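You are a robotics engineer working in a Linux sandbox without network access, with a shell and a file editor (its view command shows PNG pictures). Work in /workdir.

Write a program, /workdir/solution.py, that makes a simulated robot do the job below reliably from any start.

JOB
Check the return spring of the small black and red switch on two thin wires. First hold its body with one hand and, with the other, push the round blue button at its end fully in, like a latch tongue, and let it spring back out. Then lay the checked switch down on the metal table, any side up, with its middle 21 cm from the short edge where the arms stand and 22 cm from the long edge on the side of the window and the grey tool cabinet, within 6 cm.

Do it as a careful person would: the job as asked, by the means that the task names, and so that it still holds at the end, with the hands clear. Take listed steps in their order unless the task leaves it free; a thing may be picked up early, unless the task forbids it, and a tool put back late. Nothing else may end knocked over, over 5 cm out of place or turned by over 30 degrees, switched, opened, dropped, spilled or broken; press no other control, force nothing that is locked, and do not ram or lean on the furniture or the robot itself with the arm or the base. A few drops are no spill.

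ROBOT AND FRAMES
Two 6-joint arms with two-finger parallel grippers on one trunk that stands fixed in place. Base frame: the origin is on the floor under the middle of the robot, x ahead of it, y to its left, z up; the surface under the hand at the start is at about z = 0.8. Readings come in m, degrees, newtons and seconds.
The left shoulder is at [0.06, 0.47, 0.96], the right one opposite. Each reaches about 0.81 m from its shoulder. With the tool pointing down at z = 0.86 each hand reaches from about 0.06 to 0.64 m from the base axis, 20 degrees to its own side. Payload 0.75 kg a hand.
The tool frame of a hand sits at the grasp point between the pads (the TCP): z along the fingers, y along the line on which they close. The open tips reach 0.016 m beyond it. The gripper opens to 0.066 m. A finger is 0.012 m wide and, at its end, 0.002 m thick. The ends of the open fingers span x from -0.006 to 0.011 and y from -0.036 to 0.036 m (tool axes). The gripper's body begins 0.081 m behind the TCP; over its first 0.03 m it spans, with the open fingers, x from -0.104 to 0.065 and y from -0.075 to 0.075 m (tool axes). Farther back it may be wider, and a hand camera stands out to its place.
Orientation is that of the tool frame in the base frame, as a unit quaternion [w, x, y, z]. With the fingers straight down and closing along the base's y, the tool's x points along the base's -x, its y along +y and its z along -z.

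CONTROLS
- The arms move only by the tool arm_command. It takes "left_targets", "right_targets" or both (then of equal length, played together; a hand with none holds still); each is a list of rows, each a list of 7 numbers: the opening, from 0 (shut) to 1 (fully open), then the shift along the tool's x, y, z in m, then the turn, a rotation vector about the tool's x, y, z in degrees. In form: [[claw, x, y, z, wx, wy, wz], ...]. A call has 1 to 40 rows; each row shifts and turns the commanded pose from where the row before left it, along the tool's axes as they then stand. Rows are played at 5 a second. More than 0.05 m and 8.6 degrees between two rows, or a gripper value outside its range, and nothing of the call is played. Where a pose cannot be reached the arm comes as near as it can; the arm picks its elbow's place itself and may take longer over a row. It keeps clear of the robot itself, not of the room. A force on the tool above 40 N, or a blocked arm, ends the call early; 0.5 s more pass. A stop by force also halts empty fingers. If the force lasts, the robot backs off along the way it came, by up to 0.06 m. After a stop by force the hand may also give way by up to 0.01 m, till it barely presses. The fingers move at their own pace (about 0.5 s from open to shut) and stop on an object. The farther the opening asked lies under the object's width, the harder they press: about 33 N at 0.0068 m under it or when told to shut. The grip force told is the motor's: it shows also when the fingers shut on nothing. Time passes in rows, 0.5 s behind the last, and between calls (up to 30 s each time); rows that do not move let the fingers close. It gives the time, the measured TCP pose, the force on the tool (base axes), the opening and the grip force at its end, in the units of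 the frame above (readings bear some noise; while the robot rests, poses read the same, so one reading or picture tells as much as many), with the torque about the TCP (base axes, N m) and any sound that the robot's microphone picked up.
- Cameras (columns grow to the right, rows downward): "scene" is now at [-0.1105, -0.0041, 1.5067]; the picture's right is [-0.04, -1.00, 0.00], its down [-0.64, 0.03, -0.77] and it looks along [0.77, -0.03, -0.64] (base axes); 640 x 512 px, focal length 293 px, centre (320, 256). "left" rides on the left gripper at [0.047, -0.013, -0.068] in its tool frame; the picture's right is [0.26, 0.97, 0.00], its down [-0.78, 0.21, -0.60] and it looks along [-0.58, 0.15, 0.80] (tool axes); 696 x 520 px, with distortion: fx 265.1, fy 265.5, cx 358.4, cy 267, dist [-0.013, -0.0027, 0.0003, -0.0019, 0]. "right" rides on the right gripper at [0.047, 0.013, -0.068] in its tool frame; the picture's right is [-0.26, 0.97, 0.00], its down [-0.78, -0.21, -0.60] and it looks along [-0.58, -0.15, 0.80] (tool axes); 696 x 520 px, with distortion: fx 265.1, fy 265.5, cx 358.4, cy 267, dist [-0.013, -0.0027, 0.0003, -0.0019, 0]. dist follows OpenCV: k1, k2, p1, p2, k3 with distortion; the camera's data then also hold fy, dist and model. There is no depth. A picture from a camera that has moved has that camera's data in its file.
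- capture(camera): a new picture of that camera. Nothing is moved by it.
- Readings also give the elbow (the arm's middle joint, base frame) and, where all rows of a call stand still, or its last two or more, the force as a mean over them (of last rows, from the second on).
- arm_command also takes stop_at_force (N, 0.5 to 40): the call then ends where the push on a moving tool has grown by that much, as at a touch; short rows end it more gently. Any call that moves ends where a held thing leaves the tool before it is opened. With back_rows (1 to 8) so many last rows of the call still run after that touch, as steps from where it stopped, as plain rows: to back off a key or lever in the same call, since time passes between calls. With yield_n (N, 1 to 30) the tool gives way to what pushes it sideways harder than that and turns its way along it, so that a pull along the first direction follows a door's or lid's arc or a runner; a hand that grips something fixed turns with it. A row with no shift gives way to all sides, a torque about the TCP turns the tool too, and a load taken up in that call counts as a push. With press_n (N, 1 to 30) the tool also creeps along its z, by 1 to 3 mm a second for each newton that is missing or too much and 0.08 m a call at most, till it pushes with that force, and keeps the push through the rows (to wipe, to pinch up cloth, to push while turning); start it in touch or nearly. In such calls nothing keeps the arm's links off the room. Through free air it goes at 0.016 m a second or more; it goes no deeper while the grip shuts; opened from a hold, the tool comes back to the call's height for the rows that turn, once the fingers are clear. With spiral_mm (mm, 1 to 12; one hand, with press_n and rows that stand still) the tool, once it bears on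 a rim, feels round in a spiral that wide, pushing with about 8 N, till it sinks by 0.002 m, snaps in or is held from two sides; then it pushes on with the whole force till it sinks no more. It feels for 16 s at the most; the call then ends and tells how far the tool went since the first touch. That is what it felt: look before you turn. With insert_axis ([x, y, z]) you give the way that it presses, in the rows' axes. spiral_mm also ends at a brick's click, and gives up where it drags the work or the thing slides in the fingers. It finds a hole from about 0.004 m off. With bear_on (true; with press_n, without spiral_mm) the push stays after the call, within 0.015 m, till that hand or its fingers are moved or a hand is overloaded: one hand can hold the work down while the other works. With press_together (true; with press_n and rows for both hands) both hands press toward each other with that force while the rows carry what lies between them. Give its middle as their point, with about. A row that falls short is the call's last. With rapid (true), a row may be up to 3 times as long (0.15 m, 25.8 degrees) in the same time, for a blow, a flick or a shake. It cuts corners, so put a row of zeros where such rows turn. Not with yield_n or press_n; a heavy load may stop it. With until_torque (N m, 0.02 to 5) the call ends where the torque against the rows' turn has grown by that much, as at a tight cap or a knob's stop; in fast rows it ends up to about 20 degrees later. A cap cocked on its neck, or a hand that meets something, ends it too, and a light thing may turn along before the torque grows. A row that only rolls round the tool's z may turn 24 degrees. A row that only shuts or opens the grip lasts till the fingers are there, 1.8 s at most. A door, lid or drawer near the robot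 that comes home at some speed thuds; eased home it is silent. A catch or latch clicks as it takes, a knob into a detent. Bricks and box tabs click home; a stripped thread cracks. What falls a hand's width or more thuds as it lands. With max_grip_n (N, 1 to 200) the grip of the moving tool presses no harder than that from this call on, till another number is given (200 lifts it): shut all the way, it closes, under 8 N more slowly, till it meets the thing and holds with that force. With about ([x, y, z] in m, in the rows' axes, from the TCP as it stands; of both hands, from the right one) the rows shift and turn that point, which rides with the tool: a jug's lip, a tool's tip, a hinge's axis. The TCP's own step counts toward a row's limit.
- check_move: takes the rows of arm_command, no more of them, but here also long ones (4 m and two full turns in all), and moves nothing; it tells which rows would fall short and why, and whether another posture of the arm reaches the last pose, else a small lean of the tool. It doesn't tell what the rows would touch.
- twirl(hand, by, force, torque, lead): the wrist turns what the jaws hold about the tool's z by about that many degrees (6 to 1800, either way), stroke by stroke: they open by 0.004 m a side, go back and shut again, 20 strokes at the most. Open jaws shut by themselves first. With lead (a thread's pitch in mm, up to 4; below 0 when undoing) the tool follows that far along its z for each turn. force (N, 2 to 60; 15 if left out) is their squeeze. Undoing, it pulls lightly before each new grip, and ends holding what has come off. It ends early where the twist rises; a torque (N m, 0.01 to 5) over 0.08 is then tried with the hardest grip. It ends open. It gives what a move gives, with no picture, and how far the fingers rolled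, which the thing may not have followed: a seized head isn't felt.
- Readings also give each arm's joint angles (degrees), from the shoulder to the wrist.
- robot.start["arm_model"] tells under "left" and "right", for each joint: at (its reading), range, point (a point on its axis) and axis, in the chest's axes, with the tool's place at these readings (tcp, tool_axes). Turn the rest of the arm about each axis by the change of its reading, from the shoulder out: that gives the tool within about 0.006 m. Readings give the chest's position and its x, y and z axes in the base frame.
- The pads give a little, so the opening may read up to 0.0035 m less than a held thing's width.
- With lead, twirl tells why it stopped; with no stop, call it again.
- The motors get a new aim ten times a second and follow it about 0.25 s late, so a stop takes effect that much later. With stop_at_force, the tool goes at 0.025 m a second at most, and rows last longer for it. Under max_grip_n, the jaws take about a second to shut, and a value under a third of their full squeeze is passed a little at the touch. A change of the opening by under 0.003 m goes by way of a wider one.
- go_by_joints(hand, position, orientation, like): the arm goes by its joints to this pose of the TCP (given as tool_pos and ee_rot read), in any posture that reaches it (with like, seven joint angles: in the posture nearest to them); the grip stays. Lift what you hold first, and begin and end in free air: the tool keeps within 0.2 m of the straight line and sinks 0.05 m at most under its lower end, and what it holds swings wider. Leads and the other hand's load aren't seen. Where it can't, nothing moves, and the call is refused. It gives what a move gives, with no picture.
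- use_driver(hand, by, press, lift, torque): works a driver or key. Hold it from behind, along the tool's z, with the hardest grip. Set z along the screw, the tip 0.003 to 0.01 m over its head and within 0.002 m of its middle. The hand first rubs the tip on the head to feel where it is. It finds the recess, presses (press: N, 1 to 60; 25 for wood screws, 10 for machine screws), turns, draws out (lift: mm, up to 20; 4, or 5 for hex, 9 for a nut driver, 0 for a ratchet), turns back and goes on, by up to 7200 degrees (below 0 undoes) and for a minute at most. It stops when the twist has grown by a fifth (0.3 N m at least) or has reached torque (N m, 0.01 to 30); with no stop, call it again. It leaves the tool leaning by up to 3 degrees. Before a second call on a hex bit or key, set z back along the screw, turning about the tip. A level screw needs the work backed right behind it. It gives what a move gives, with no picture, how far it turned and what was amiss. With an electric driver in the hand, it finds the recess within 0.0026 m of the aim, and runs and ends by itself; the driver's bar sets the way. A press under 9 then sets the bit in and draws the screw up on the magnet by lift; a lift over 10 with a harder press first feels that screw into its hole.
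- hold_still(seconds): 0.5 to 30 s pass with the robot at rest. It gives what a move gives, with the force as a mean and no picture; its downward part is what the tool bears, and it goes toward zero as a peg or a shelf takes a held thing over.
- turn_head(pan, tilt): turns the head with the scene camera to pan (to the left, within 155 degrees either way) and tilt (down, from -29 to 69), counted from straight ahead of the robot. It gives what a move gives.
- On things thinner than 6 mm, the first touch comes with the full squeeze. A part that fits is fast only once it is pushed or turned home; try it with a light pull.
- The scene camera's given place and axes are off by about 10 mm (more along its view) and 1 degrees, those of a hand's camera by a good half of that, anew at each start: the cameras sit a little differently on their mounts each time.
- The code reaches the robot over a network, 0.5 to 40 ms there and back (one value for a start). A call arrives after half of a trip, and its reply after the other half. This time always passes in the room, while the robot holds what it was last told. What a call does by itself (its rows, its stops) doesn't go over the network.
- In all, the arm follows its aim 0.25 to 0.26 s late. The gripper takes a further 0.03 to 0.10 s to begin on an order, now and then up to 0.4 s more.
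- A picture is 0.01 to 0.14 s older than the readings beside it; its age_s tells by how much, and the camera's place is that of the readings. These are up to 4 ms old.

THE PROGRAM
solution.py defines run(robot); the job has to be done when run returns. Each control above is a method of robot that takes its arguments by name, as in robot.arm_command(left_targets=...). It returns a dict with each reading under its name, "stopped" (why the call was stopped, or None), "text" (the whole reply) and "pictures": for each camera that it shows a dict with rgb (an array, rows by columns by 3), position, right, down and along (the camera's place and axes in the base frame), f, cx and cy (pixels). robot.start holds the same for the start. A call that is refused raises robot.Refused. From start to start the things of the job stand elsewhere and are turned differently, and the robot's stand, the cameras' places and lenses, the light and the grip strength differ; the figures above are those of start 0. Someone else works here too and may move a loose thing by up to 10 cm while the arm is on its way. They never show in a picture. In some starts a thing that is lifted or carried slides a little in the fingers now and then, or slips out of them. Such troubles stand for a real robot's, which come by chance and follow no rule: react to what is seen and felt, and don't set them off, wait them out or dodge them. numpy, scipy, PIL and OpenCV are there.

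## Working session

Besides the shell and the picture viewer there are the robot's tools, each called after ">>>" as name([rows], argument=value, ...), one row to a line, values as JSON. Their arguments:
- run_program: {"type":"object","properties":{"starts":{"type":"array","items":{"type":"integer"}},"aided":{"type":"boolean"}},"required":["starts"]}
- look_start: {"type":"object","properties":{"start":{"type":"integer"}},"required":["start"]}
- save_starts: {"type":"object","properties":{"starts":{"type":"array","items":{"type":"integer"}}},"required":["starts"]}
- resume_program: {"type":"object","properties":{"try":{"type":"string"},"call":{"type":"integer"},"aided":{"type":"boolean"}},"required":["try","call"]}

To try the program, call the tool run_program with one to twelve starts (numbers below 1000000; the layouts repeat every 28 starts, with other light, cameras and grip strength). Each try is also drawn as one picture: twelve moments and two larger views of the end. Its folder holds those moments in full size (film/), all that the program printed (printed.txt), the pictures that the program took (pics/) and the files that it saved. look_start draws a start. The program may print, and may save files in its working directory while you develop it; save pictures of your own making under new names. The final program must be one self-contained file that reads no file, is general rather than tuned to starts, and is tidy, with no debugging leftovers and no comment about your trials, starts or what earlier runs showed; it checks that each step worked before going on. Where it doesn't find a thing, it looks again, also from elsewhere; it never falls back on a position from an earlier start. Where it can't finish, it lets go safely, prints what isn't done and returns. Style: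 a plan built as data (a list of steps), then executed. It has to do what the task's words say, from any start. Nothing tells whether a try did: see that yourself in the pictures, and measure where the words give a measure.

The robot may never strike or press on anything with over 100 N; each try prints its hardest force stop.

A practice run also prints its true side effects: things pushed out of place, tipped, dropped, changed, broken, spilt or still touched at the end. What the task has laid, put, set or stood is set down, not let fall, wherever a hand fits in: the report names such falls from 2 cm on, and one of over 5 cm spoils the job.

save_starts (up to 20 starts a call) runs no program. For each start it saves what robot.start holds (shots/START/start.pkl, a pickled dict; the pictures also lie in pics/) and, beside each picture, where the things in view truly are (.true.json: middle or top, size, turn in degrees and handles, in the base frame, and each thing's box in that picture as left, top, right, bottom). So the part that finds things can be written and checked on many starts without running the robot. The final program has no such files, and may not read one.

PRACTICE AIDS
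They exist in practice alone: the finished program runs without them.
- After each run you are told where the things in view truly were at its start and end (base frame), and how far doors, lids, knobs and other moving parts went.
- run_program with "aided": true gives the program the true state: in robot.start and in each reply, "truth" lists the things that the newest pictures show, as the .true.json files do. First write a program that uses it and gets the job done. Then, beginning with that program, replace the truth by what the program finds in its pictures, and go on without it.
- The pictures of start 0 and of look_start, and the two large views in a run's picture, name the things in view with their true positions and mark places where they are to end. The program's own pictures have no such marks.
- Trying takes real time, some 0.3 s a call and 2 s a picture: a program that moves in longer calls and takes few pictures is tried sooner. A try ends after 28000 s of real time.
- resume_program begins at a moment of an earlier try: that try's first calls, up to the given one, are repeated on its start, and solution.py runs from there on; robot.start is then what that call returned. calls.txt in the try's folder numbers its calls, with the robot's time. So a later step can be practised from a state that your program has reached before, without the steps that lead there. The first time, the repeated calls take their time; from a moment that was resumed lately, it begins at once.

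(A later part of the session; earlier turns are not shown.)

View /workdir/v/sc0.png

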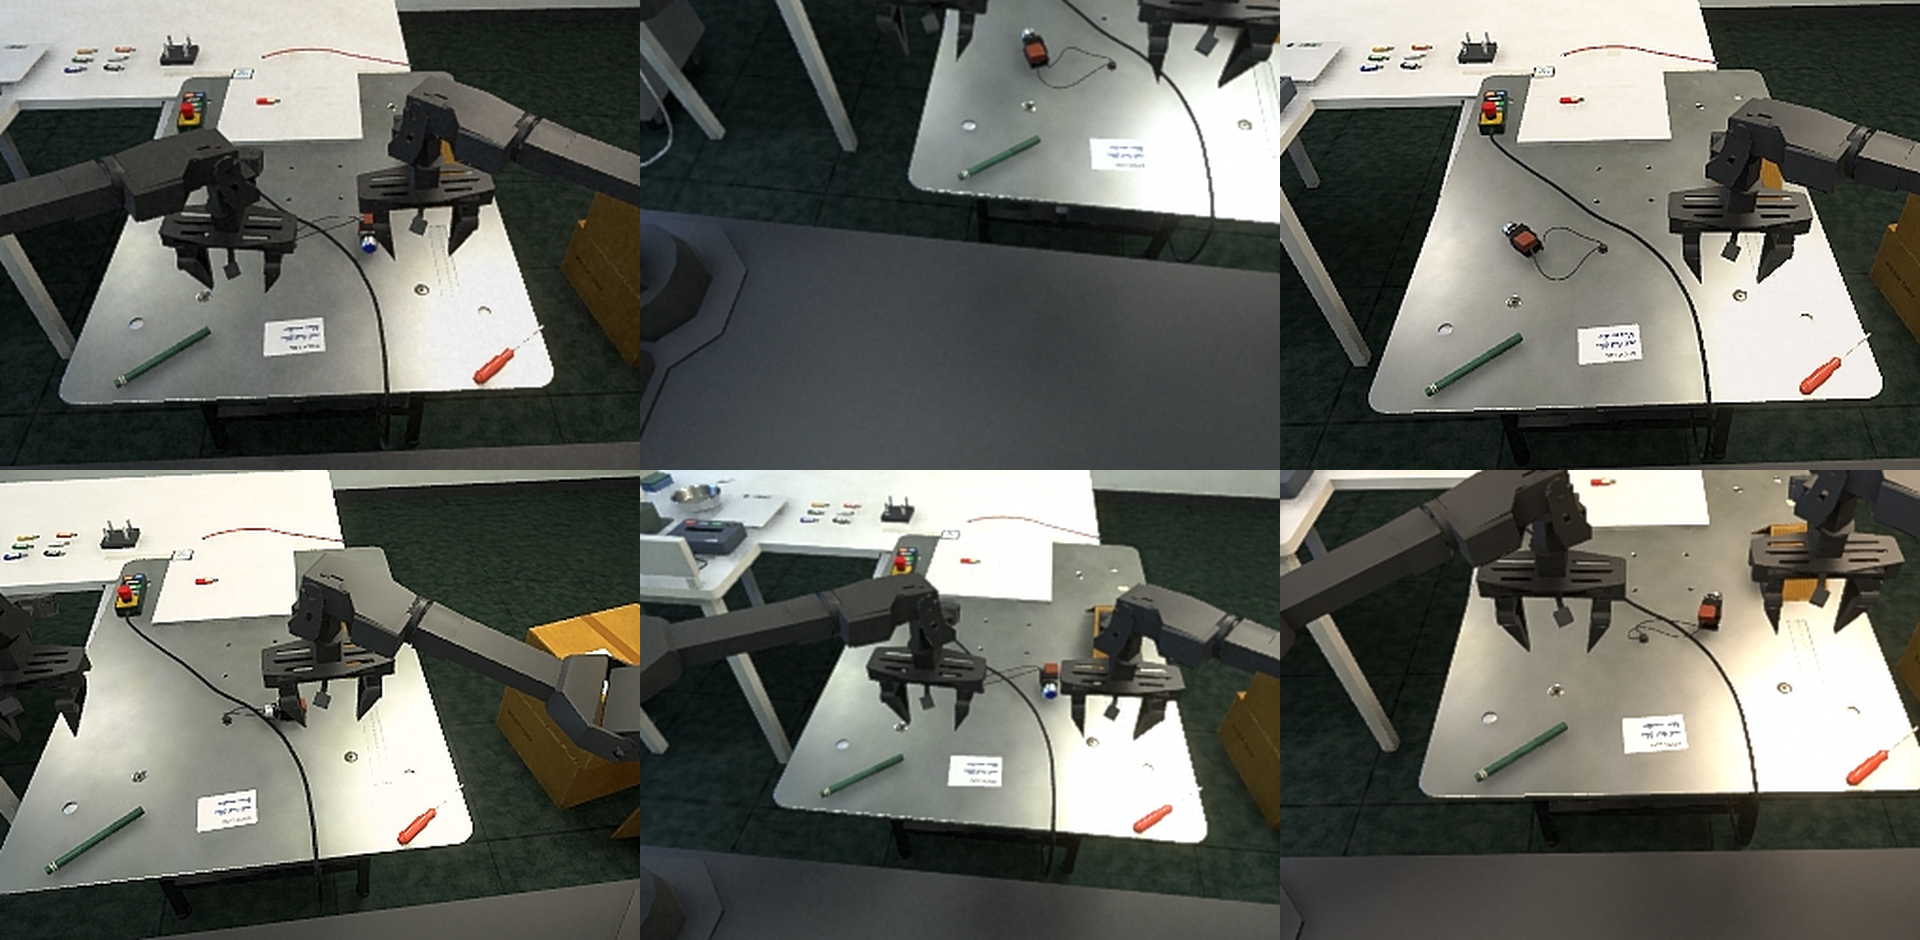

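View /workdir/v/sc2.png

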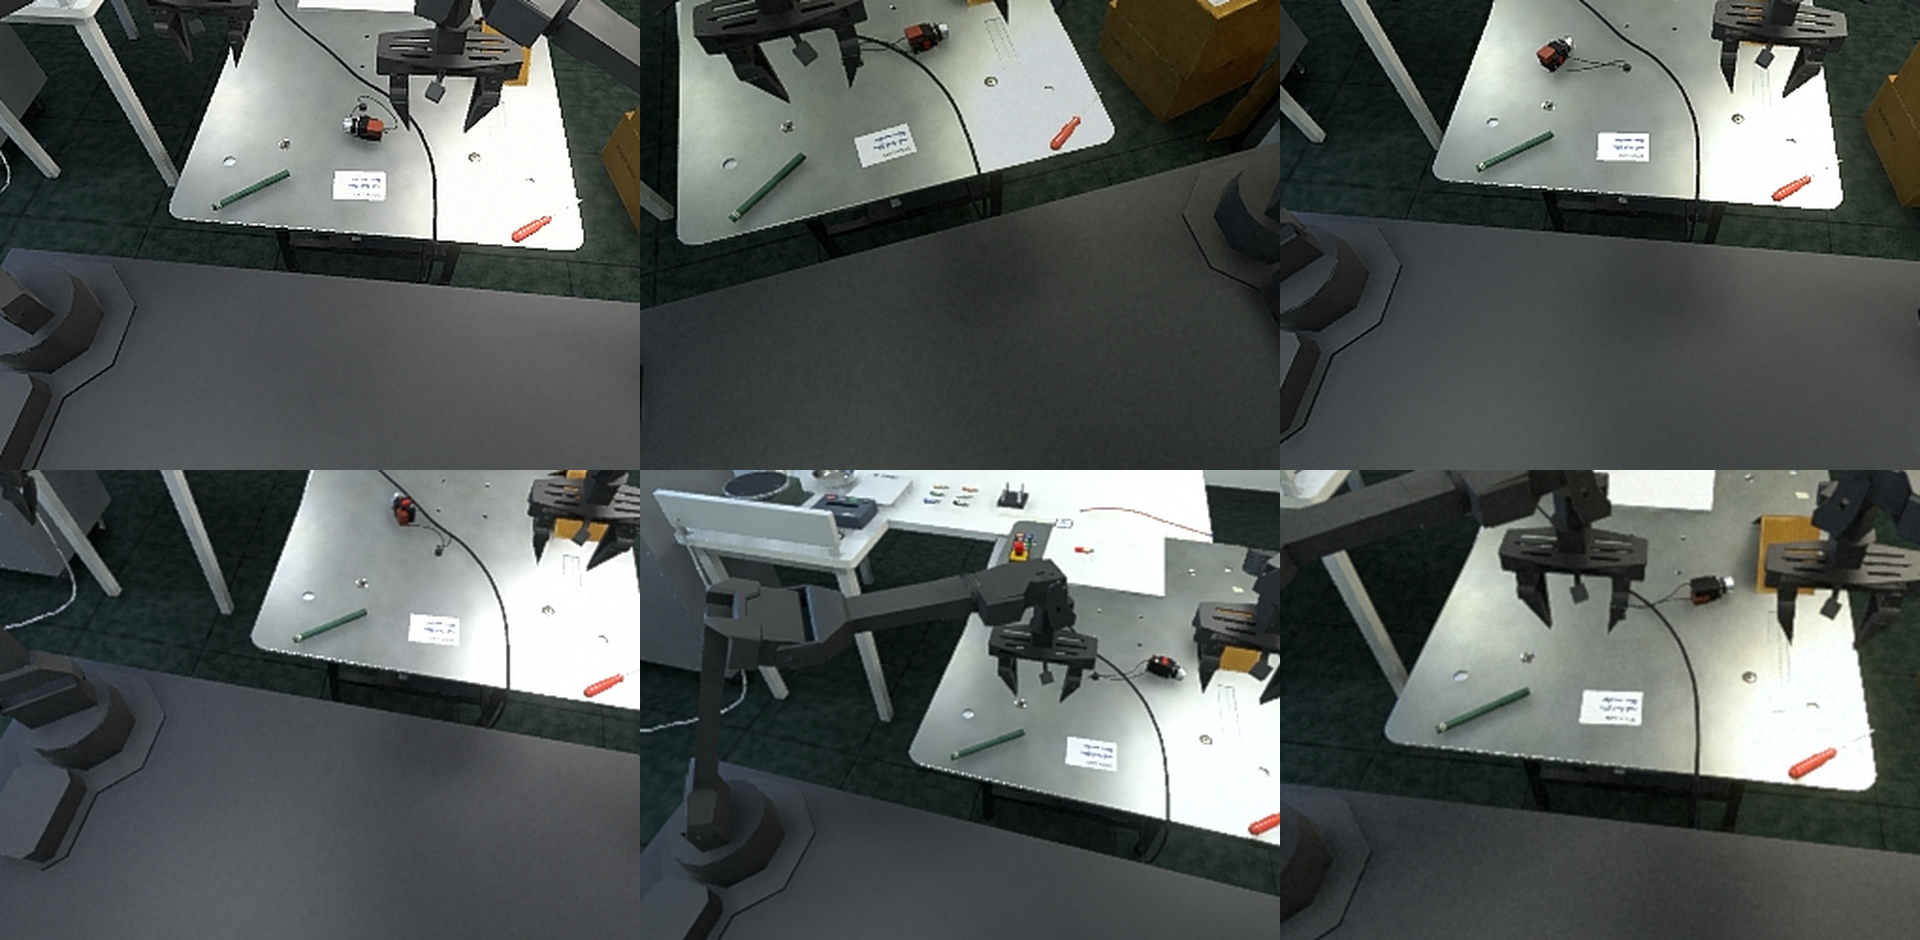

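```bash
cd /workdir; cat > crop.py <<'E'
import json
from PIL import Image, ImageDraw
tiles=[]
for s in range(18):
    for c in ['left','right']:
        for t in json.load(open(f'shots/{s}/pics/000_{c}.true.json'))['things']:
            if t['name']=='panel push button' and 'box' in t:
                b=t['box'];cx=(b[0]+b[2])//2;cy=(b[1]+b[3])//2
                im=Image.open(f'shots/{s}/pics/000_{c}.png').crop((cx-60,cy-60,cx+60,cy+60)).resize((320,320),Image.LANCZOS)
                ImageDraw.Draw(im).text((2,2),f"{s} {c} yaw {t['yaw']} tilt {t['tilt']}",fill=(255,255,0))
                tiles.append(im)
print(len(tiles))
W=Image.new('RGB',(1920,320*((len(tiles)+5)//6)))
for i,t in enumerate(tiles): W.paste(t,((i%6)*320,(i//6)*320))
W.save('v/crops.png')
E
python3 crop.py; grep -o '{"name": "panel push button"[^}]*}' shots/1[5-7]/pics/000_scene.true.json
```

```text
21
shots/15/pics/000_scene.true.json:{"name": "panel push button", "centre": [0.665, 0.075, 0.817], "size": [0.07, 0.037, 0.034], "yaw": 27.0, "tilt": 90, "foot_top_z": [0.795, 0.84], "box": [338, 162, 351, 180]}
shots/16/pics/000_scene.true.json:{"name": "panel push button", "centre": [0.612, -0.154, 0.818], "size": [0.07, 0.037, 0.034], "yaw": -104.0, "tilt": 93, "foot_top_z": [0.794, 0.843], "box": [399, 248, 420, 263]}
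shots/17/pics/000_scene.true.json:{"name": "panel push button", "centre": [0.636, -0.013, 0.817], "size": [0.07, 0.037, 0.034], "yaw": -67.0, "tilt": 180, "foot_top_z": [0.8, 0.834], "box": [347, 205, 371, 223]}
```

View /workdir/v/crops.png

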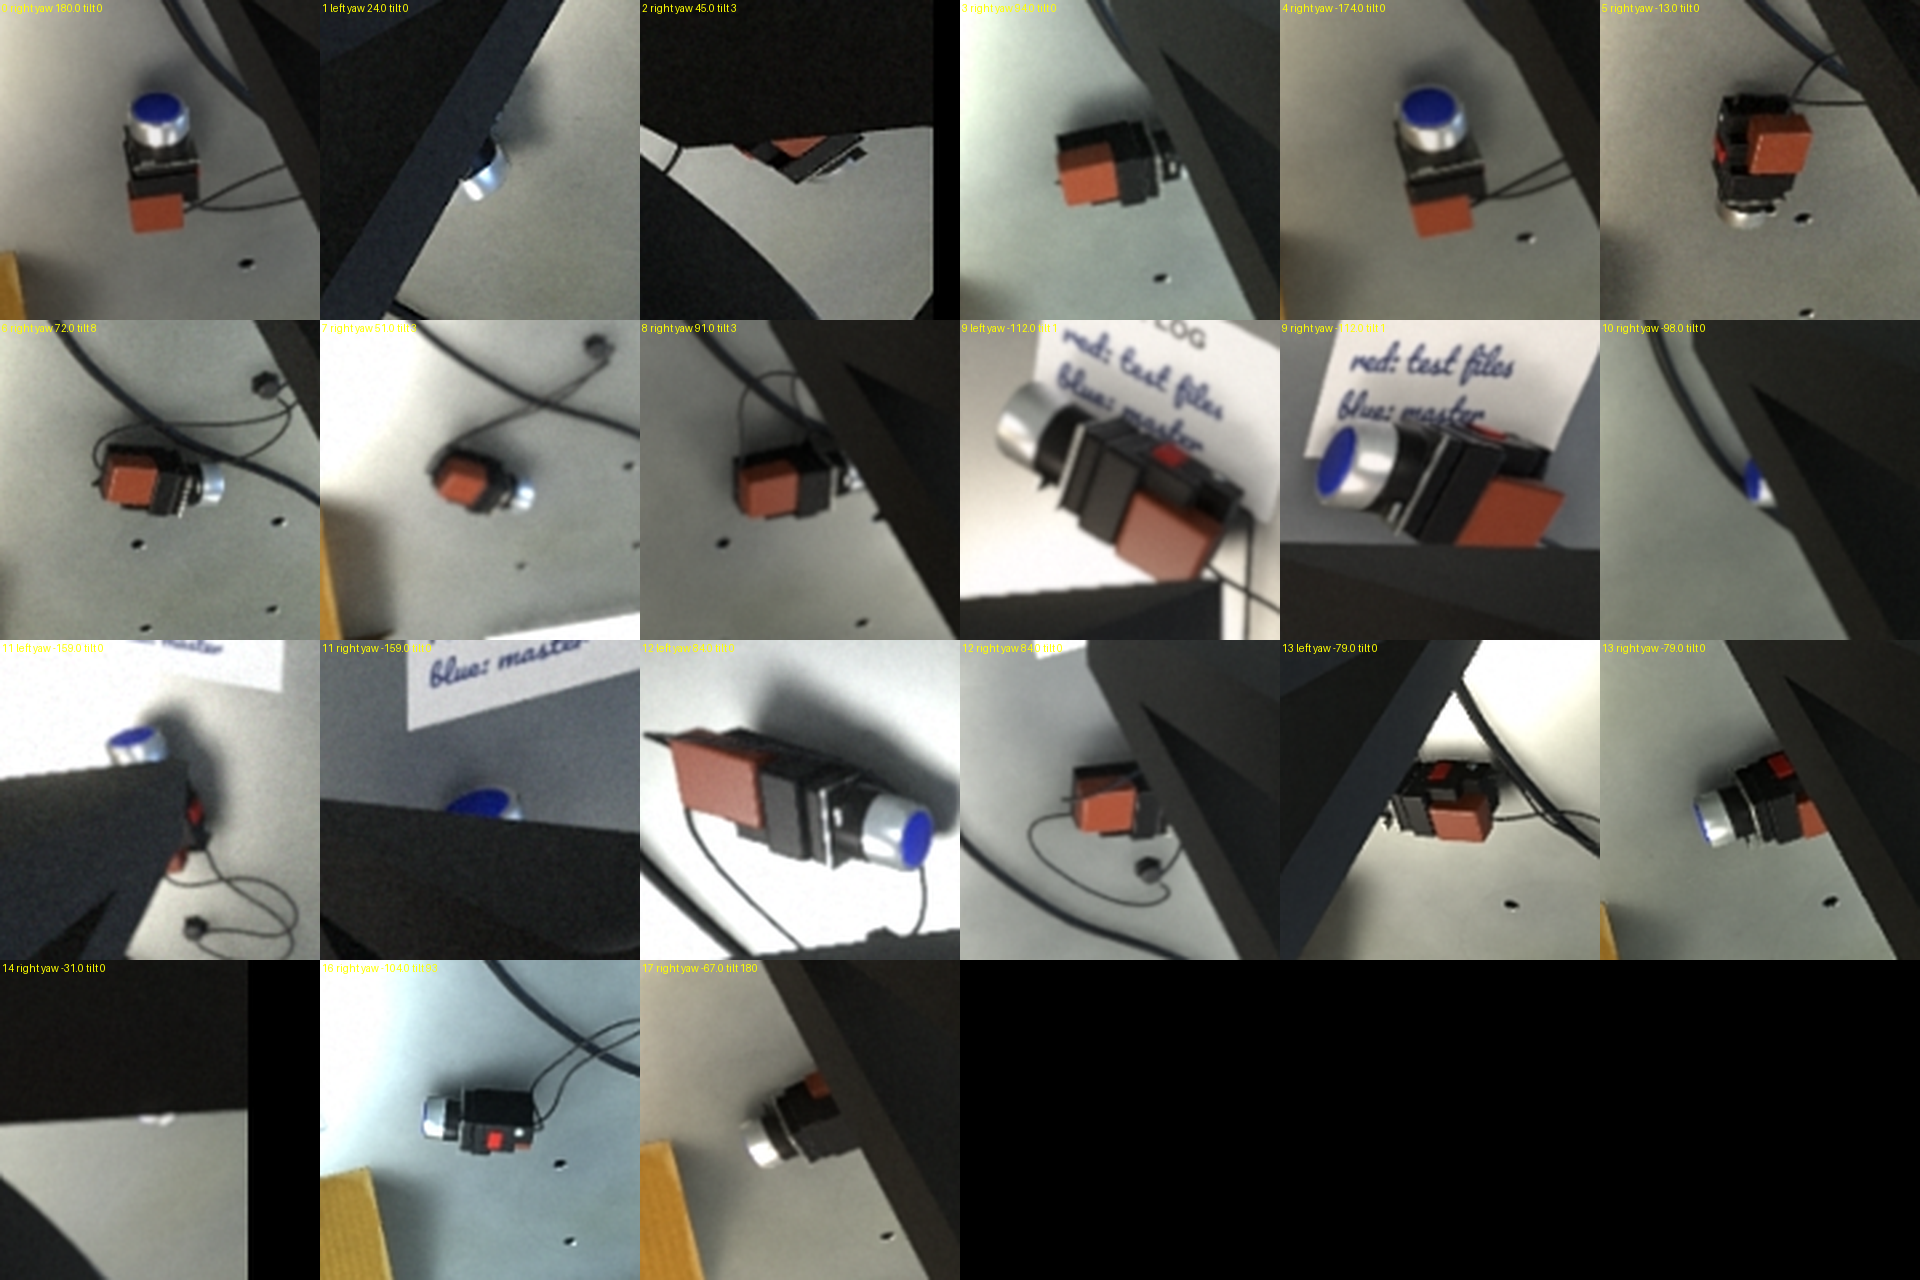

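```bash
cd /workdir; mkdir -p dev; cat > dev/kin.py <<'E'
import numpy as np
from scipy.spatial.transform import Rotation as Rot

def unit(v):
    v = np.asarray(v, float)
    return v / np.linalg.norm(v)

def turn(axis, degrees):
    return Rot.from_rotvec(unit(axis) * np.radians(degrees)).as_matrix()

def from_quat(q):
    return Rot.from_quat([q[1], q[2], q[3], q[0]]).as_matrix()

def to_quat(R):
    x, y, z, w = Rot.from_matrix(R).as_quat()
    return [float(w), float(x), float(y), float(z)]
DOWN = np.diag([-1., 1., -1.])
def pose(r, h):
    return np.array(r[h + '_tool_pos']), from_quat(r[h + '_ee_rot'])
def rows_between(p0, R0, p1, R1, claw, step=0.03, deg=7):
    rv = Rot.from_matrix(R0.T @ R1).as_rotvec()
    n = int(max(1, np.ceil(np.linalg.norm(p1 - p0) / step), np.ceil(np.degrees(np.linalg.norm(rv)) / deg)))
    rows = []; R = R0
    for i in range(n):
        rows.append([claw, *map(float, R.T @ (p1 - p0) / n), *map(float, np.degrees(rv) / n)])
        R = R @ Rot.from_rotvec(rv / n).as_matrix()
    return rows
E
cat dev/kin.py > solution.py; cat >> solution.py <<'E'
import pickle, time
def run(robot):
    def show(tag, r, h='right'):
        p, R = pose(r, h)
        print(tag, 't', r['t'], p, np.round(np.degrees(Rot.from_matrix(R @ DOWN.T).as_rotvec()), 1), 'F', r[h + '_contact_force'], 'open', r[h + '_opening'], r['stopped'], list(r['pictures']), r[h + '_joint angles'])
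    r = robot.start
    print(r['truth'])
    r = robot.turn_head(pan=0, tilt=48); print(r['text']); print(r.keys())
    Z = [1, 0, 0, 0, 0, 0, 0]
    for i in range(3):
        r = robot.arm_command(right_targets=[Z]); show('zero', r)
    print(r['text']); print(r.keys())
    for i in range(5):
        r = robot.arm_command(right_targets=[[1, -0.002, 0, 0, 0, 0, 0]]); show('x+2', r)
    for i in range(5):
        r = robot.arm_command(right_targets=[[1, 0.002, 0, 0, 0, 0, 0]]); show('x-2', r)
    for i in range(5):
        r = robot.arm_command(right_targets=[[1, 0, 0, 0.002, 0, 0, 0]]); show('z-2', r)
    for i in range(5):
        r = robot.arm_command(right_targets=[[1, 0, 0, -0.002, 0, 0, 0]]); show('z+2', r)
    r = robot.go_by_joints(hand='left', position=[0.3, 0.5, 1.05], orientation=to_quat(DOWN)); show('gbj', r, 'left'); print(r['text'])
    r = robot.go_by_joints(hand='right', position=[0.3, -0.5, 1.05], orientation=to_quat(DOWN)); show('gbj', r)
    r = robot.capture(camera='scene'); print(r['text'], r.keys())
    c = np.array([0.577, -0.053, 0.817])
    R = turn([0, 1, 0], -30) @ DOWN
    for back in (0.12, 0.06):
        p = c - R[:, 2] * back
        r = robot.go_by_joints(hand='right', position=list(map(float, p)), orientation=to_quat(R)); print('want', p); show('gbj', r)
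        r = robot.capture(camera='right')
    print(robot.check_move(right_targets=[[1, 0, 0, 0.2, 0, 0, 0]]))
    r = robot.arm_command(right_targets=[[0, 0, 0, 0, 0, 0, 0]]); show('shut', r)
    r = robot.capture(camera='right')
    r = robot.capture(camera='scene')
    RL = turn([1, 0, 0], -40) @ turn([0, 0, 1], -90) @ DOWN
    r = robot.go_by_joints(hand='left', position=[0.52, 0.10, 0.88], orientation=to_quat(RL)); show('gbj', r, 'left')
    r = robot.capture(camera='left')
    r = robot.go_by_joints(hand='left', position=[0.57, 0.0, 0.85], orientation=to_quat(RL)); show('gbj', r, 'left')
    r = robot.capture(camera='left'); print(r['truth'])
E
```

```text
(no output)
```

>>> run_program(starts=[0], aided=true)

```text
start 0: the program crashed; ended at 28 s after 38 calls; force stops 0; side effects: none; picture: runs/002_start0/film.png
truly, at the start (base frame, m): panel push button middle [0.577, -0.053, 0.817], turned 180.0 degrees; blue button middle [0.541, -0.051, 0.816], slid to -0.0 (shut 0.0, open 0.004); aluminium plate top [0.4, 0.1, 0.8], turned 90.0 degrees; paper slip middle [0.373, 0.072, 0.8], its own corners [[0.407, 0.03, 0.8], [0.4, 0.119, 0.8], [0.34, 0.115, 0.8], [0.347, 0.025, 0.8]], 100% lying open; felt pen cap middle [0.371, 0.223, 0.806], turned 37.0 degrees; slim felt pen middle [0.336, 0.268, 0.806], turned 37.0 degrees; screwdriver middle [0.327, -0.247, 0.808], turned -54.0 degrees; ruler middle [0.5, -0.18, 0.801], turned 180.0 degrees; button wire middle [0.592, 0.016, 0.816]; pendant cable middle [0.521, 0.028, 0.729]; button wire middle [0.615, 0.03, 0.807]
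truly, at the end (base frame, m): panel push button middle [0.577, -0.053, 0.817], turned 180.0 degrees; blue button middle [0.541, -0.051, 0.816], slid to -0.0 (shut 0.0, open 0.004); aluminium plate top [0.4, 0.1, 0.8], turned 90.0 degrees; button wire middle [0.592, 0.016, 0.816]; button wire middle [0.615, 0.03, 0.807]; ruler middle [0.5, -0.18, 0.801], turned 180.0 degrees; pendant cable middle [0.521, 0.028, 0.729]; paper slip middle [0.373, 0.072, 0.8], its own corners [[0.407, 0.03, 0.8], [0.4, 0.119, 0.8], [0.34, 0.115, 0.8], [0.347, 0.025, 0.8]], 100% lying open; felt pen cap middle [0.371, 0.223, 0.806], turned 37.0 degrees; folded cardboard strip middle [0.759, -0.191, 0.852], turned 93.0 degrees; slim felt pen middle [0.336, 0.268, 0.806], turned 37.0 degrees; screwdriver middle [0.327, -0.247, 0.808], turned -54.0 degrees
truly, parts that move: blue button slides from 0 (shut) to 4 (open) mm: -0 at the start, -0 to -0 on the way, -0 at the end
': [0.2, 0.14], 'yaw': 90.0}, {'name': 'button wire', 'centre': [0.592, 0.016, 0.816], 'corners': [[0.56, 0.093, 0.812], [0.613, -0.06, 0.824], [0.618, -0.062, 0.822], [0.56, 0.093, 0.812]], 'top_z': 0.824}, {'name': 'button wire', 'centre': [0.615, 0.03, 0.807], 'corners': [[0.569, 0.089, 0.815], [0.611, -0.04, 0.808], [0.631, -0.029, 0.805], [0.585, 0.09, 0.809]], 'top_z': 0.815}, {'name': 'ruler', 'centre': [0.5, -0.18, 0.801], 'size': [0.212, 0.031, 0.002], 'yaw': 180.0, 'tilt': 0, 'foot_top_z': [0.8, 0.802]}, {'name': 'pendant cable', 'centre': [0.521, 0.028, 0.729], 'corners': [[0.249, -0.062, 0.738], [0.249, -0.062, 0.73], [0.914, 0.334, 0.81], [0.914, 0.334, 0.81]], 'top_z': 0.81}, {'name': 'paper slip', 'centre': [0.373, 0.072, 0.8], 'corners': [[0.34, 0.115, 0.8], [0.347, 0.025, 0.8], [0.407, 0.03, 0.8], [0.4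, 0.119, 0.8]], 'top_z': 0.8, 'own_corners': [[0.407, 0.03, 0.8], [0.4, 0.119, 0.8], [0.34, 0.115, 0.8], [0.347, 0.025, 0.8]], 'lies_open': 1.0}, {'name': 'folded cardboard strip', 'centre': [0.759, -0.191, 0.852], 'size': [0.102, 0.209, 0.104], 'yaw': 93.0, 'tilt': 0, 'foot_top_z': [0.8, 0.904]}, {'name': 'screwdriver', 'centre': [0.327, -0.247, 0.808], 'size': [0.15, 0.02, 0.017], 'yaw': -54.0, 'tilt': 0, 'foot_top_z': [0.8, 0.817]}, {'name': 'felt pen cap', 'centre': [0.371, 0.223, 0.806], 'size': [0.013, 0.013, 0.051], 'yaw': 37.0, 'tilt': 90, 'foot_top_z': [0.797, 0.815]}, {'name': 'slim felt pen', 'centre': [0.336, 0.268, 0.806], 'size': [0.012, 0.012, 0.127], 'yaw': 37.0, 'tilt': 90, 'foot_top_z': [0.798, 0.814]}], 'pictures': {}}
shut t 25.6 [ 0.5435 -0.0547  0.8584] [ -1.  -28.9   0.2] F [-6.9, -5.3, 2.5] open 0.0 None [] [47.2, 53.2, 0.0, 48.2, -24.6, 61.2, 55.6]
gbj t 27.6 [0.5156 0.1047 0.8717] [-31.4 -29.5 -85.8] F [-18.9, 11.1, 2.5] open 0.0659 None [] [27.6, 41.3, 0.0, 72.2, 43.1, 55.7, -83.6]
Traceback (most recent call last):
  File "solution.py", line 64, in run
    r = robot.go_by_joints(hand='left', position=[0.57, 0.0, 0.85], orientation=to_quat(RL)); show('gbj', r, 'left')
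Refused: it found no way there; nothing moved
```

```bash
cd /workdir; cut -c1-260 runs/002_start0/printed.txt | grep -v '^left_\|^right_\|^chest' ; ls runs/002_start0 runs/002_start0/*/
```

```text
[{'name': 'panel push button', 'centre': [0.577, -0.053, 0.817], 'size': [0.07, 0.037, 0.034], 'yaw': 180.0, 'tilt': 0, 'foot_top_z': [0.8, 0.834]}, {'name': 'blue button', 'centre': [0.541, -0.051, 0.816], 'handles': [[0.537, -0.051, 0.816]], 'moves': 'slides
t: 1.1
head pan, tilt: [-0.1, 47.9]
dict_keys(['stopped', 'text', 't', 'left_tool_pos', 'left_ee_rot', 'left_contact_force', 'left_ft_torque', 'left_opening', 'left_gripper_force', 'left_joint angles', 'left_elbow', 'right_tool_pos', 'right_ee_rot', 'right_contact_force', 'right_ft_torque', 'rig
zero t 1.9 [ 0.3399 -0.0992  1.0226] [-0.7  0.3  0.1] F [3.0, 3.2, 2.3] open 0.0659 None [] [53.0, 21.9, 0.0, 66.8, -0.2, 92.0, 52.9]
zero t 2.6 [ 0.3399 -0.0992  1.0226] [-0.7  0.3  0.1] F [3.0, 2.0, 1.8] open 0.0659 None [] [53.0, 21.9, 0.0, 66.8, -0.2, 92.0, 52.9]
zero t 3.3 [ 0.3398 -0.0992  1.0226] [-0.7  0.3  0.1] F [3.6, 2.2, 2.3] open 0.0659 None [] [53.0, 21.9, 0.0, 66.9, -0.2, 92.0, 52.9]
t: 3.3
right joints allow a turn about the tool's z of: [120.0, -220.0]
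head pan, tilt: [-0.1, 47.9]
dict_keys(['stopped', 'text', 't', 'left_tool_pos', 'left_ee_rot', 'left_contact_force', 'left_mean force', 'left_ft_torque', 'left_opening', 'left_gripper_force', 'left_joint angles', 'left_elbow', 'right_tool_pos', 'right_ee_rot', 'right_contact_force', 'rig
x+2 t 4.0 [ 0.3399 -0.0992  1.0226] [-0.7  0.3  0.1] F [-5.2, -7.6, -4.7] open 0.0659 None [] [53.0, 21.9, 0.0, 66.9, -0.2, 92.0, 52.9]
x+2 t 4.9 [ 0.3415 -0.0998  1.0241] [-0.6  0.2  0.1] F [-13.0, -14.8, -9.2] open 0.0659 None [] [52.8, 21.9, 0.0, 66.6, -0.2, 92.0, 52.7]
x+2 t 5.7 [ 0.3432 -0.0993  1.0258] [-0.3  0.2  0.1] F [-14.7, -17.9, -9.3] open 0.0659 None [] [52.6, 22.1, 0.0, 66.0, 0.0, 92.4, 52.5]
x+2 t 6.4 [ 0.345  -0.0994  1.0264] [-0.3  0.2  0.1] F [-14.3, -17.6, -9.2] open 0.0659 None [] [52.4, 22.4, 0.0, 65.5, 0.0, 92.6, 52.3]
x+2 t 7.1 [ 0.3472 -0.0995  1.0261] [-0.3  0.2  0. ] F [-15.4, -17.5, -8.6] open 0.0659 None [] [52.2, 22.7, 0.0, 65.0, 0.0, 92.7, 52.1]
x-2 t 7.8 [ 0.3473 -0.0994  1.0261] [-0.3  0.2  0. ] F [-2.4, -3.6, -0.3] open 0.0659 None [] [52.2, 22.7, 0.0, 65.0, 0.0, 92.7, 52.1]
x-2 t 8.5 [ 0.3469 -0.0999  1.0245] [-0.5  0.3  0. ] F [6.8, 8.2, 7.4] open 0.0659 None [] [52.2, 22.7, 0.0, 65.3, 0.0, 92.7, 52.2]
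x-2 t 9.2 [ 0.3452 -0.0991  1.0235] [-0.7  0.3  0.2] F [7.3, 9.8, 8.4] open 0.0659 None [] [52.4, 22.7, 0.0, 65.4, 0.0, 92.7, 52.2]
x-2 t 9.9 [ 0.3438 -0.0992  1.0215] [-0.9  0.6  0.2] F [8.9, 11.9, 7.6] open 0.0659 None [] [52.6, 22.7, 0.0, 65.9, 0.0, 92.5, 52.4]
x-2 t 10.7 [ 0.3417 -0.0988  1.0194] [-1.1  0.8  0.2] F [11.3, 13.8, 7.8] open 0.0659 None [] [52.8, 22.7, 0.0, 66.3, 0.0, 92.4, 52.6]
z-2 t 11.4 [ 0.3416 -0.0989  1.0162] [-1.3  0.9  0.2] F [12.2, 14.9, 6.5] open 0.0659 None [] [52.8, 22.7, 0.0, 66.8, 0.0, 91.9, 52.6]
z-2 t 12.1 [ 0.3415 -0.0986  1.0147] [-1.1  0.8  0.2] F [11.1, 14.8, 6.7] open 0.0659 None [] [52.8, 22.7, 0.0, 67.1, 0.0, 91.5, 52.6]
z-2 t 12.8 [ 0.341  -0.0986  1.0129] [-1.1  0.8  0.2] F [12.1, 13.7, 6.7] open 0.0659 None [] [52.9, 22.7, 0.0, 67.5, 0.0, 91.2, 52.6]
z-2 t 13.5 [ 0.3412 -0.0986  1.0117] [-1.1  0.8  0.2] F [11.0, 14.1, 6.5] open 0.0659 None [] [52.9, 22.7, 0.0, 67.8, 0.0, 90.9, 52.6]
z-2 t 14.2 [ 0.3414 -0.0986  1.0097] [-1.1  0.8  0.2] F [11.1, 13.7, 5.4] open 0.0659 None [] [52.9, 22.7, 0.0, 68.2, 0.0, 90.5, 52.7]
z+2 t 15.0 [ 0.3413 -0.0986  1.0096] [-1.1  0.8  0.2] F [3.0, 2.8, -1.6] open 0.0659 None [] [52.9, 22.7, 0.0, 68.2, 0.0, 90.5, 52.7]
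z+2 t 15.7 [ 0.3404 -0.0993  1.0097] [-1.3  0.9  0.2] F [-2.7, -4.7, -7.0] open 0.0659 None [] [52.9, 22.7, 0.0, 68.2, 0.0, 90.8, 52.7]
z+2 t 16.4 [ 0.34   -0.0997  1.01  ] [-1.4  1.   0.2] F [-4.5, -5.7, -9.3] open 0.0659 None [] [52.9, 22.6, 0.0, 68.2, 0.0, 91.0, 52.7]
z+2 t 17.1 [ 0.34   -0.0998  1.0123] [-1.4  1.   0.2] F [-5.2, -7.4, -9.8] open 0.0659 None [] [52.9, 22.6, 0.0, 67.8, 0.0, 91.4, 52.7]
z+2 t 17.8 [ 0.3398 -0.0998  1.0145] [-1.4  1.   0.2] F [-6.3, -8.4, -10.1] open 0.0659 None [] [52.9, 22.6, 0.0, 67.4, 0.0, 91.8, 52.7]
gbj t 19.7 [0.3037 0.4992 1.0446] [-0.1  1.1 -0.3] F [14.0, 0.3, 3.7] open 0.0659 None [] [-6.9, -20.6, 0.0, 114.0, 0.0, 87.8, -7.2]
t: 19.7
head pan, tilt: [-0.1, 47.9]
gbj t 21.6 [ 0.3025 -0.4992  1.0451] [0.2 1.3 0.2] F [11.8, -0.6, 6.9] open 0.0659 None [] [-6.9, -20.7, 0.0, 114.0, 0.0, 88.1, -7.1]
taken dict_keys(['stopped', 'text', 'taken', 'truth', 'pictures'])
want [ 0.517      -0.053       0.92092305]
gbj t 23.6 [ 0.5143 -0.0574  0.9106] [ -1.3 -28.7   0.2] F [-17.6, -20.4, -1.5] open 0.0659 None [] [49.3, 44.6, 0.0, 54.2, -24.6, 64.6, 56.4]
want [ 0.547      -0.053       0.86896152]
gbj t 24.5 [ 0.542  -0.0561  0.8584] [ -1.2 -28.8   0. ] F [-19.5, -20.9, 1.9] open 0.0659 None [] [47.3, 52.8, 0.0, 48.8, -24.7, 61.2, 56.0]
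{'stopped': None, 'text': 'right hand would fall short: row 1 (row 1: joint 2 at its end (1 is at the shoulder); short by 0.111 m and 0.0 degrees; no clear posture reaches the last pose from here)', 'right hand would fall short': 'row 1 (row 1: joint 2 at its 
shut t 25.6 [ 0.5435 -0.0547  0.8584] [ -1.  -28.9   0.2] F [-6.9, -5.3, 2.5] open 0.0 None [] [47.2, 53.2, 0.0, 48.2, -24.6, 61.2, 55.6]
gbj t 27.6 [0.5156 0.1047 0.8717] [-31.4 -29.5 -85.8] F [-18.9, 11.1, 2.5] open 0.0659 None [] [27.6, 41.3, 0.0, 72.2, 43.1, 55.7, -83.6]
Traceback (most recent call last):
  File "solution.py", line 64, in run
    r = robot.go_by_joints(hand='left', position=[0.57, 0.0, 0.85], orientation=to_quat(RL)); show('gbj', r, 'left')
Refused: it found no way there; nothing moved
runs/002_start0:
calls.txt
film
film.png
pics
printed.txt
solution.py

runs/002_start0/film/:
00_0s.png
01_6s.png
02_6s.png
03_11s.png
04_16s.png
05_16s.png
06_22s.png
07_22s.png
08_22s.png
09_26s.png
10_26s.png
11_28s.png

runs/002_start0/pics/:
000_left.json
000_left.png
000_right.json
000_right.png
000_scene.json
000_scene.png
031_scene.json
031_scene.png
033_right.json
033_right.png
035_right.json
035_right.png
038_right.json
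038_right.png
039_scene.json
039_scene.png
041_left.json
041_left.png
```

View /workdir/runs/002_start0/film.png

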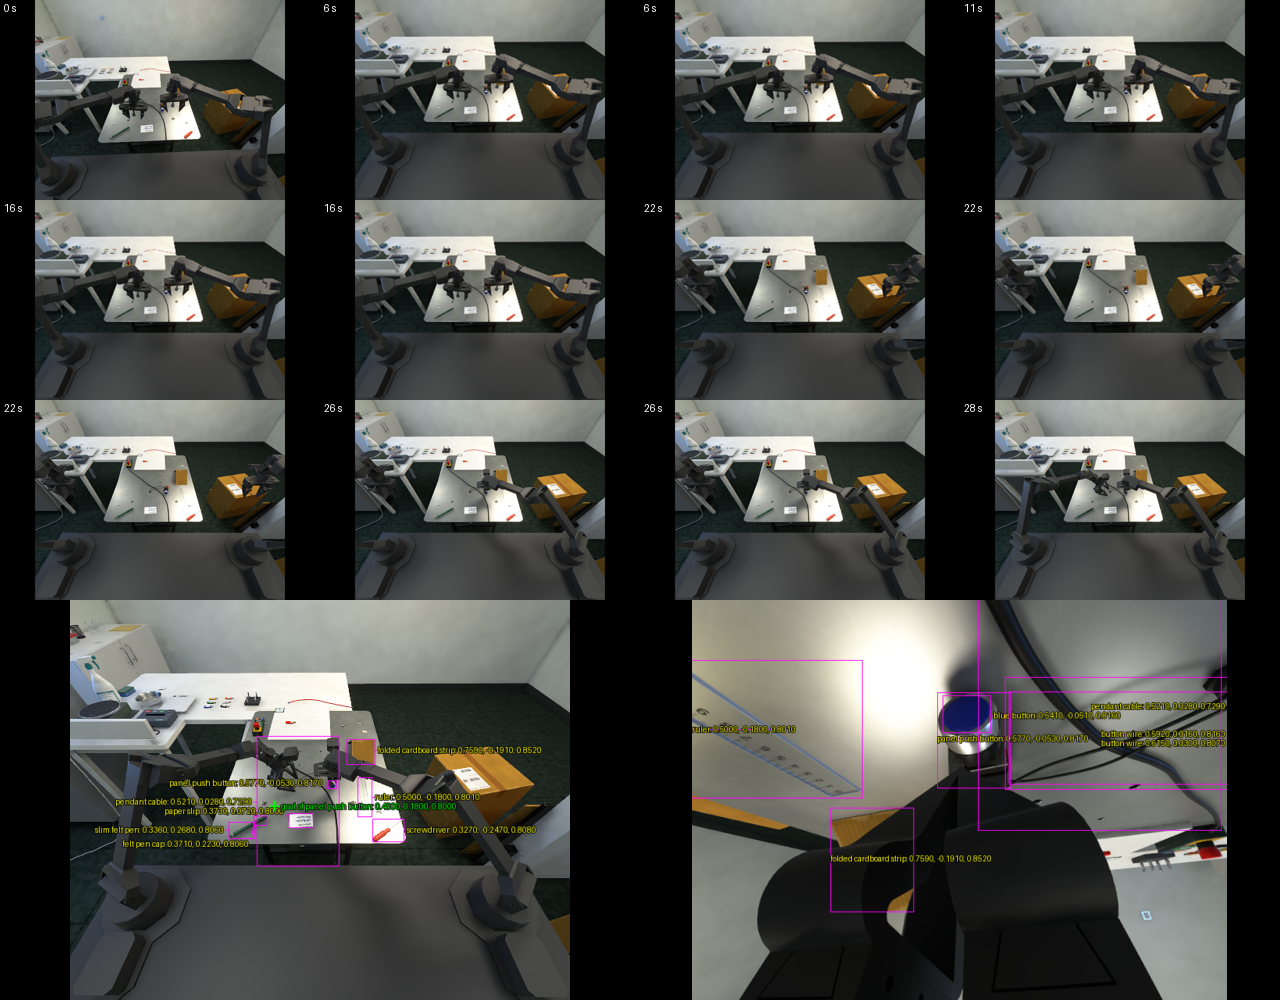

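```bash
cd /workdir; cat > mont.py <<'E'
import sys
from PIL import Image, ImageDraw
out=sys.argv[1]; cols=int(sys.argv[2]); sc=float(sys.argv[3]); fs=sys.argv[4:]
w,h=int(696*sc),int(520*sc)
W=Image.new('RGB',(w*cols,h*((len(fs)+cols-1)//cols)))
for i,f in enumerate(fs):
    im=Image.open(f).convert('RGB'); im=im.resize((int(im.width*sc),int(im.height*sc)),Image.LANCZOS)
    ImageDraw.Draw(im).text((2,2),f.replace('runs/','').replace('pics/',''),fill=(255,255,0))
    W.paste(im,((i%cols)*w,(i//cols)*h))
W.save(out)
E
P=runs/002_start0/pics; python3 mont.py v/a.png 3 0.9 $P/031_scene.png $P/033_right.png $P/035_right.png $P/038_right.png $P/041_left.png $P/039_scene.png; cat $P/035_right.json; echo; cat runs/002_start0/calls.txt | tail -12 | cut -c1-200
```

```text
{"position": [0.4681, -0.0424, 0.8953], "right": [0.2289, 0.9679, 0.103], "down": [0.3929, -0.1887, 0.9], "along": [0.8906, -0.1657, -0.4235], "f": 265.1, "cx": 358.4, "cy": 267.0, "fy": 265.5, "dist": [-0.013, -0.0027, 0.0003, -0.0019, 0], "model": "radial", "age_s": 0.084}
26 21.6 s go_by_joints
27 21.6 s capture
28 23.6 s go_by_joints
29 23.6 s capture
30 24.5 s go_by_joints
31 24.5 s capture
32 24.5 s check_move
33 25.6 s arm_command
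34 25.6 s capture
35 25.7 s capture
36 27.6 s go_by_joints
37 27.6 s capture
```

View /workdir/v/a.png

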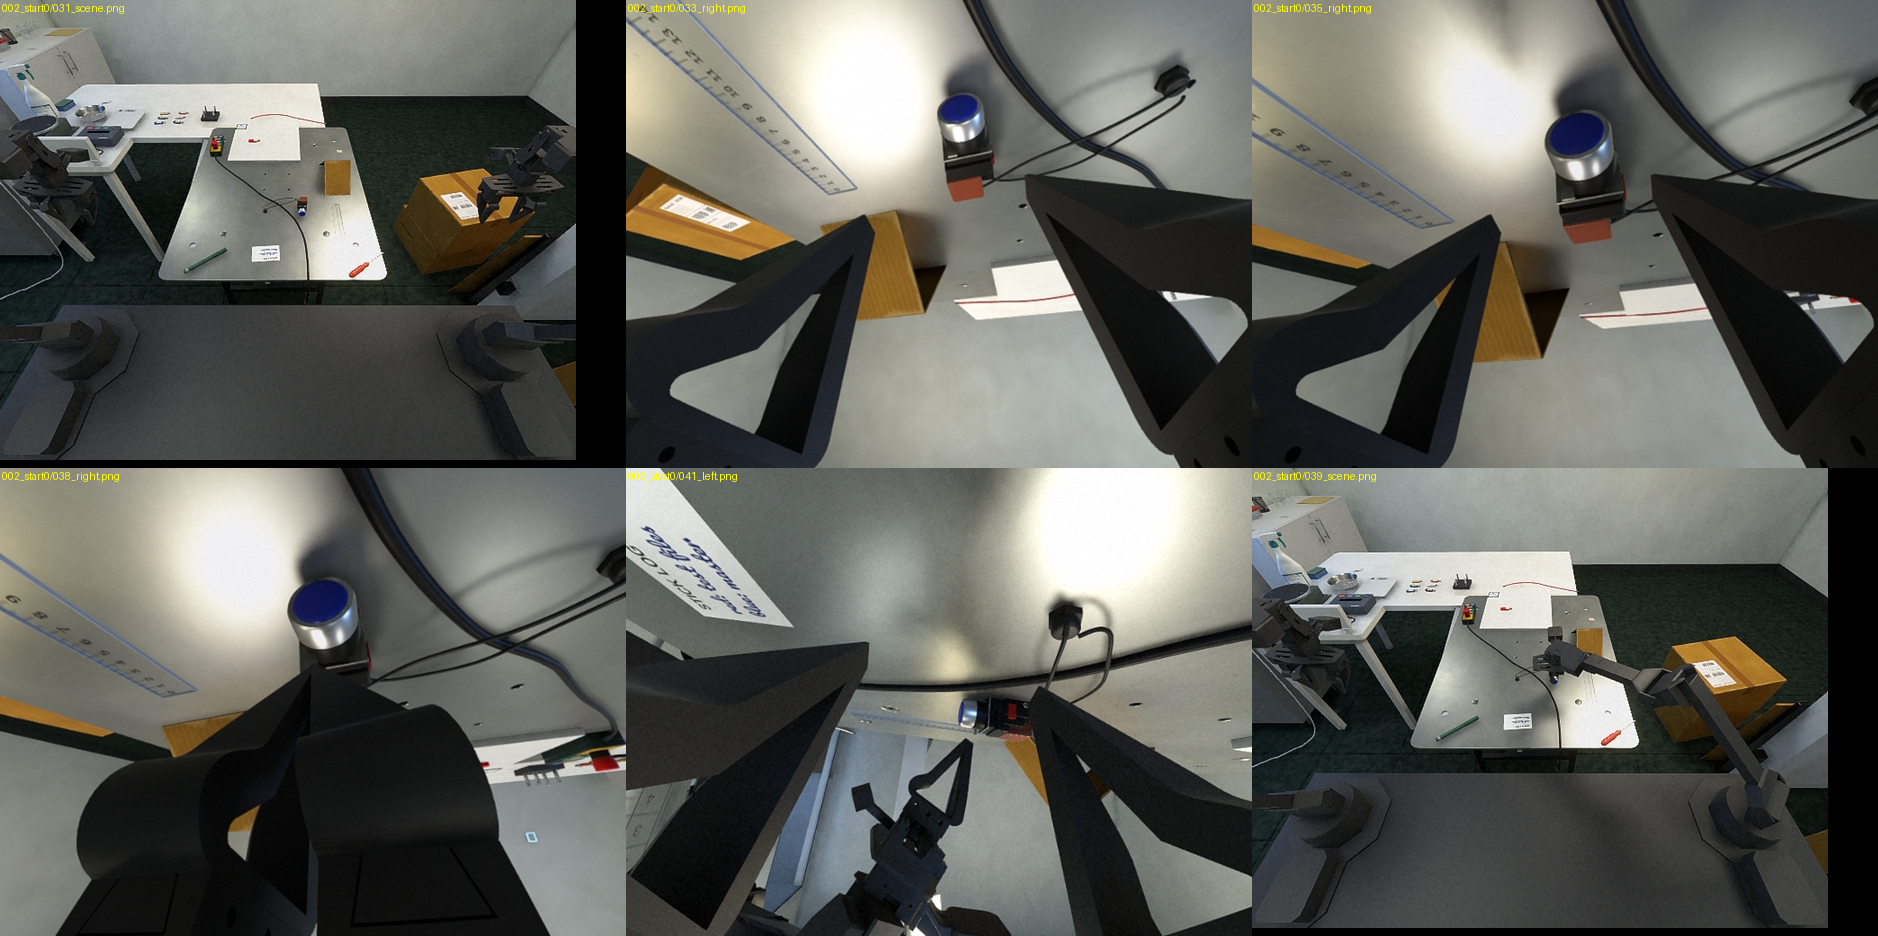

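```bash
cd /workdir; cat >> dev/kin.py <<'E'

UPPER, FORE, HAND, BEND = 0.3059, 0.30, 0.1997, 11.31
def ik(hand, p, R):
    s = 1 if hand == 'left' else -1
    w = p - HAND * R[:, 2] - np.array([0.06, 0.47 * s, 0.96])
    d = np.linalg.norm(w)
    if d > UPPER + FORE - 1e-4: return None, d
    yaw = np.degrees(np.arctan2(w[1], w[0]))
    line = np.degrees(np.arctan2(np.hypot(w[0], w[1]), w[2]))
    a = np.degrees(np.arccos((UPPER**2 + d * d - FORE**2) / (2 * UPPER * d)))
    b = np.degrees(np.arccos((FORE**2 + d * d - UPPER**2) / (2 * FORE * d)))
    j2 = line - a - BEND; j4 = a + b + BEND
    F = turn([0, 0, 1], yaw) @ turn([0, 1, 0], j2 + j4)
    j5, j6, j7 = Rot.from_matrix(F.T @ R).as_euler('ZYZ', degrees=True)
    return np.array([-s * yaw, j2, 0, j4, -s * j5, j6, -s * j7]), d
def ok(hand, p, R):
    q, d = ik(hand, p, R)
    return q is not None and q[1] < 68 and q[5] < 120 and abs(q[6]) < 172 and abs(q[4]) < 172 and d < 0.598
E
cat > /tmp/t.py <<'E'
exec(open('/workdir/dev/kin.py').read())
import pickle
d=pickle.load(open('/workdir/shots/0/start.pkl','rb'))
for h in ('left','right'): print(np.round(ik(h,*pose(d,h))[0],1), d[h+'_joint angles'])
print(ik('left',np.array([0.5156,0.1047,0.8717]),Rot.from_rotvec(np.radians([-31.4,-29.5,-85.8])).as_matrix()@DOWN),[27.6, 41.3, 0.0, 72.2, 43.1, 55.7, -83.6])
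print(ik('right',np.array([0.5435,-0.0547,0.8584]),Rot.from_rotvec(np.radians([-1,-28.9,.2])).as_matrix()@DOWN),[47.2, 53.2, 0.0, 48.2, -24.6, 61.2, 55.6])
E
python3 /tmp/t.py
cat dev/kin.py > solution.py; cat >> solution.py <<'E'
def run(robot):
    t = [t for t in robot.start['truth'] if t['name'] == 'panel push button'][0]
    c = np.array(t['centre'])
    robot.turn_head(pan=0, tilt=48)
    park = {'left': [0.3, 0.5, 1.05], 'right': [0.3, -0.5, 1.05]}
    for h in park: robot.go_by_joints(hand=h, position=park[h], orientation=to_quat(DOWN))
    robot.capture(camera='scene')
    done = set()
    for h in park:
        for az in (0, 90, 180, 270):
            for lean, back, side in ((-10, 0.05, -0.035), (35, 0.045, -0.02)):
                # camera on the side az of the switch
                R = turn([0, 0, 1], t['yaw'] + az + 180) @ turn([0, 1, 0], -lean) @ DOWN
                p = c - R[:, 2] * back + R[:, 0] * side
                if (az, lean) in done or not ok(h, p, R) or not ok(h, p + [0, 0, .06], R): continue
                try:
                    robot.go_by_joints(hand=h, position=list(map(float, p + [0, 0, .06])), orientation=to_quat(R), like=list(map(float, ik(h, p, R)[0])))
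                    r = robot.arm_command(**{h + '_targets': rows_between(p + [0, 0, .055], R, p, R, 1)})
                    robot.capture(camera=h)
                    print(h, az, lean, p, r[h + '_tool_pos'])
                    robot.arm_command(**{h + '_targets': rows_between(p, R, p + [0, 0, .06], R, 1)})
                    done.add((az, lean))
                except robot.Refused as e: print(h, az, lean, e)
        robot.go_by_joints(hand=h, position=park[h], orientation=to_quat(DOWN))
E
```

```text
[51.6 16.2  0.  82.9 -0.  81.5 51.6] [51.6, 16.3, 0.0, 82.7, 0.1, 81.7, 51.5]
[53.  21.8  0.  67.1 -0.1 91.8 52.9] [53.0, 22.0, 0.0, 66.8, 0.0, 92.0, 52.9]
(array([ 27.57872263,  41.17642064,   0.        ,  72.2563223 ,
        43.10801393,  55.79510845, -83.65445068]), np.float64(0.5222136722034204)) [27.6, 41.3, 0.0, 72.2, 43.1, 55.7, -83.6]
(array([ 47.2381434 ,  53.07794486,   0.        ,  48.27037533,
       -24.67036576,  61.14883279,  55.73006034]), np.float64(0.5746587913675424)) [47.2, 53.2, 0.0, 48.2, -24.6, 61.2, 55.6]
```

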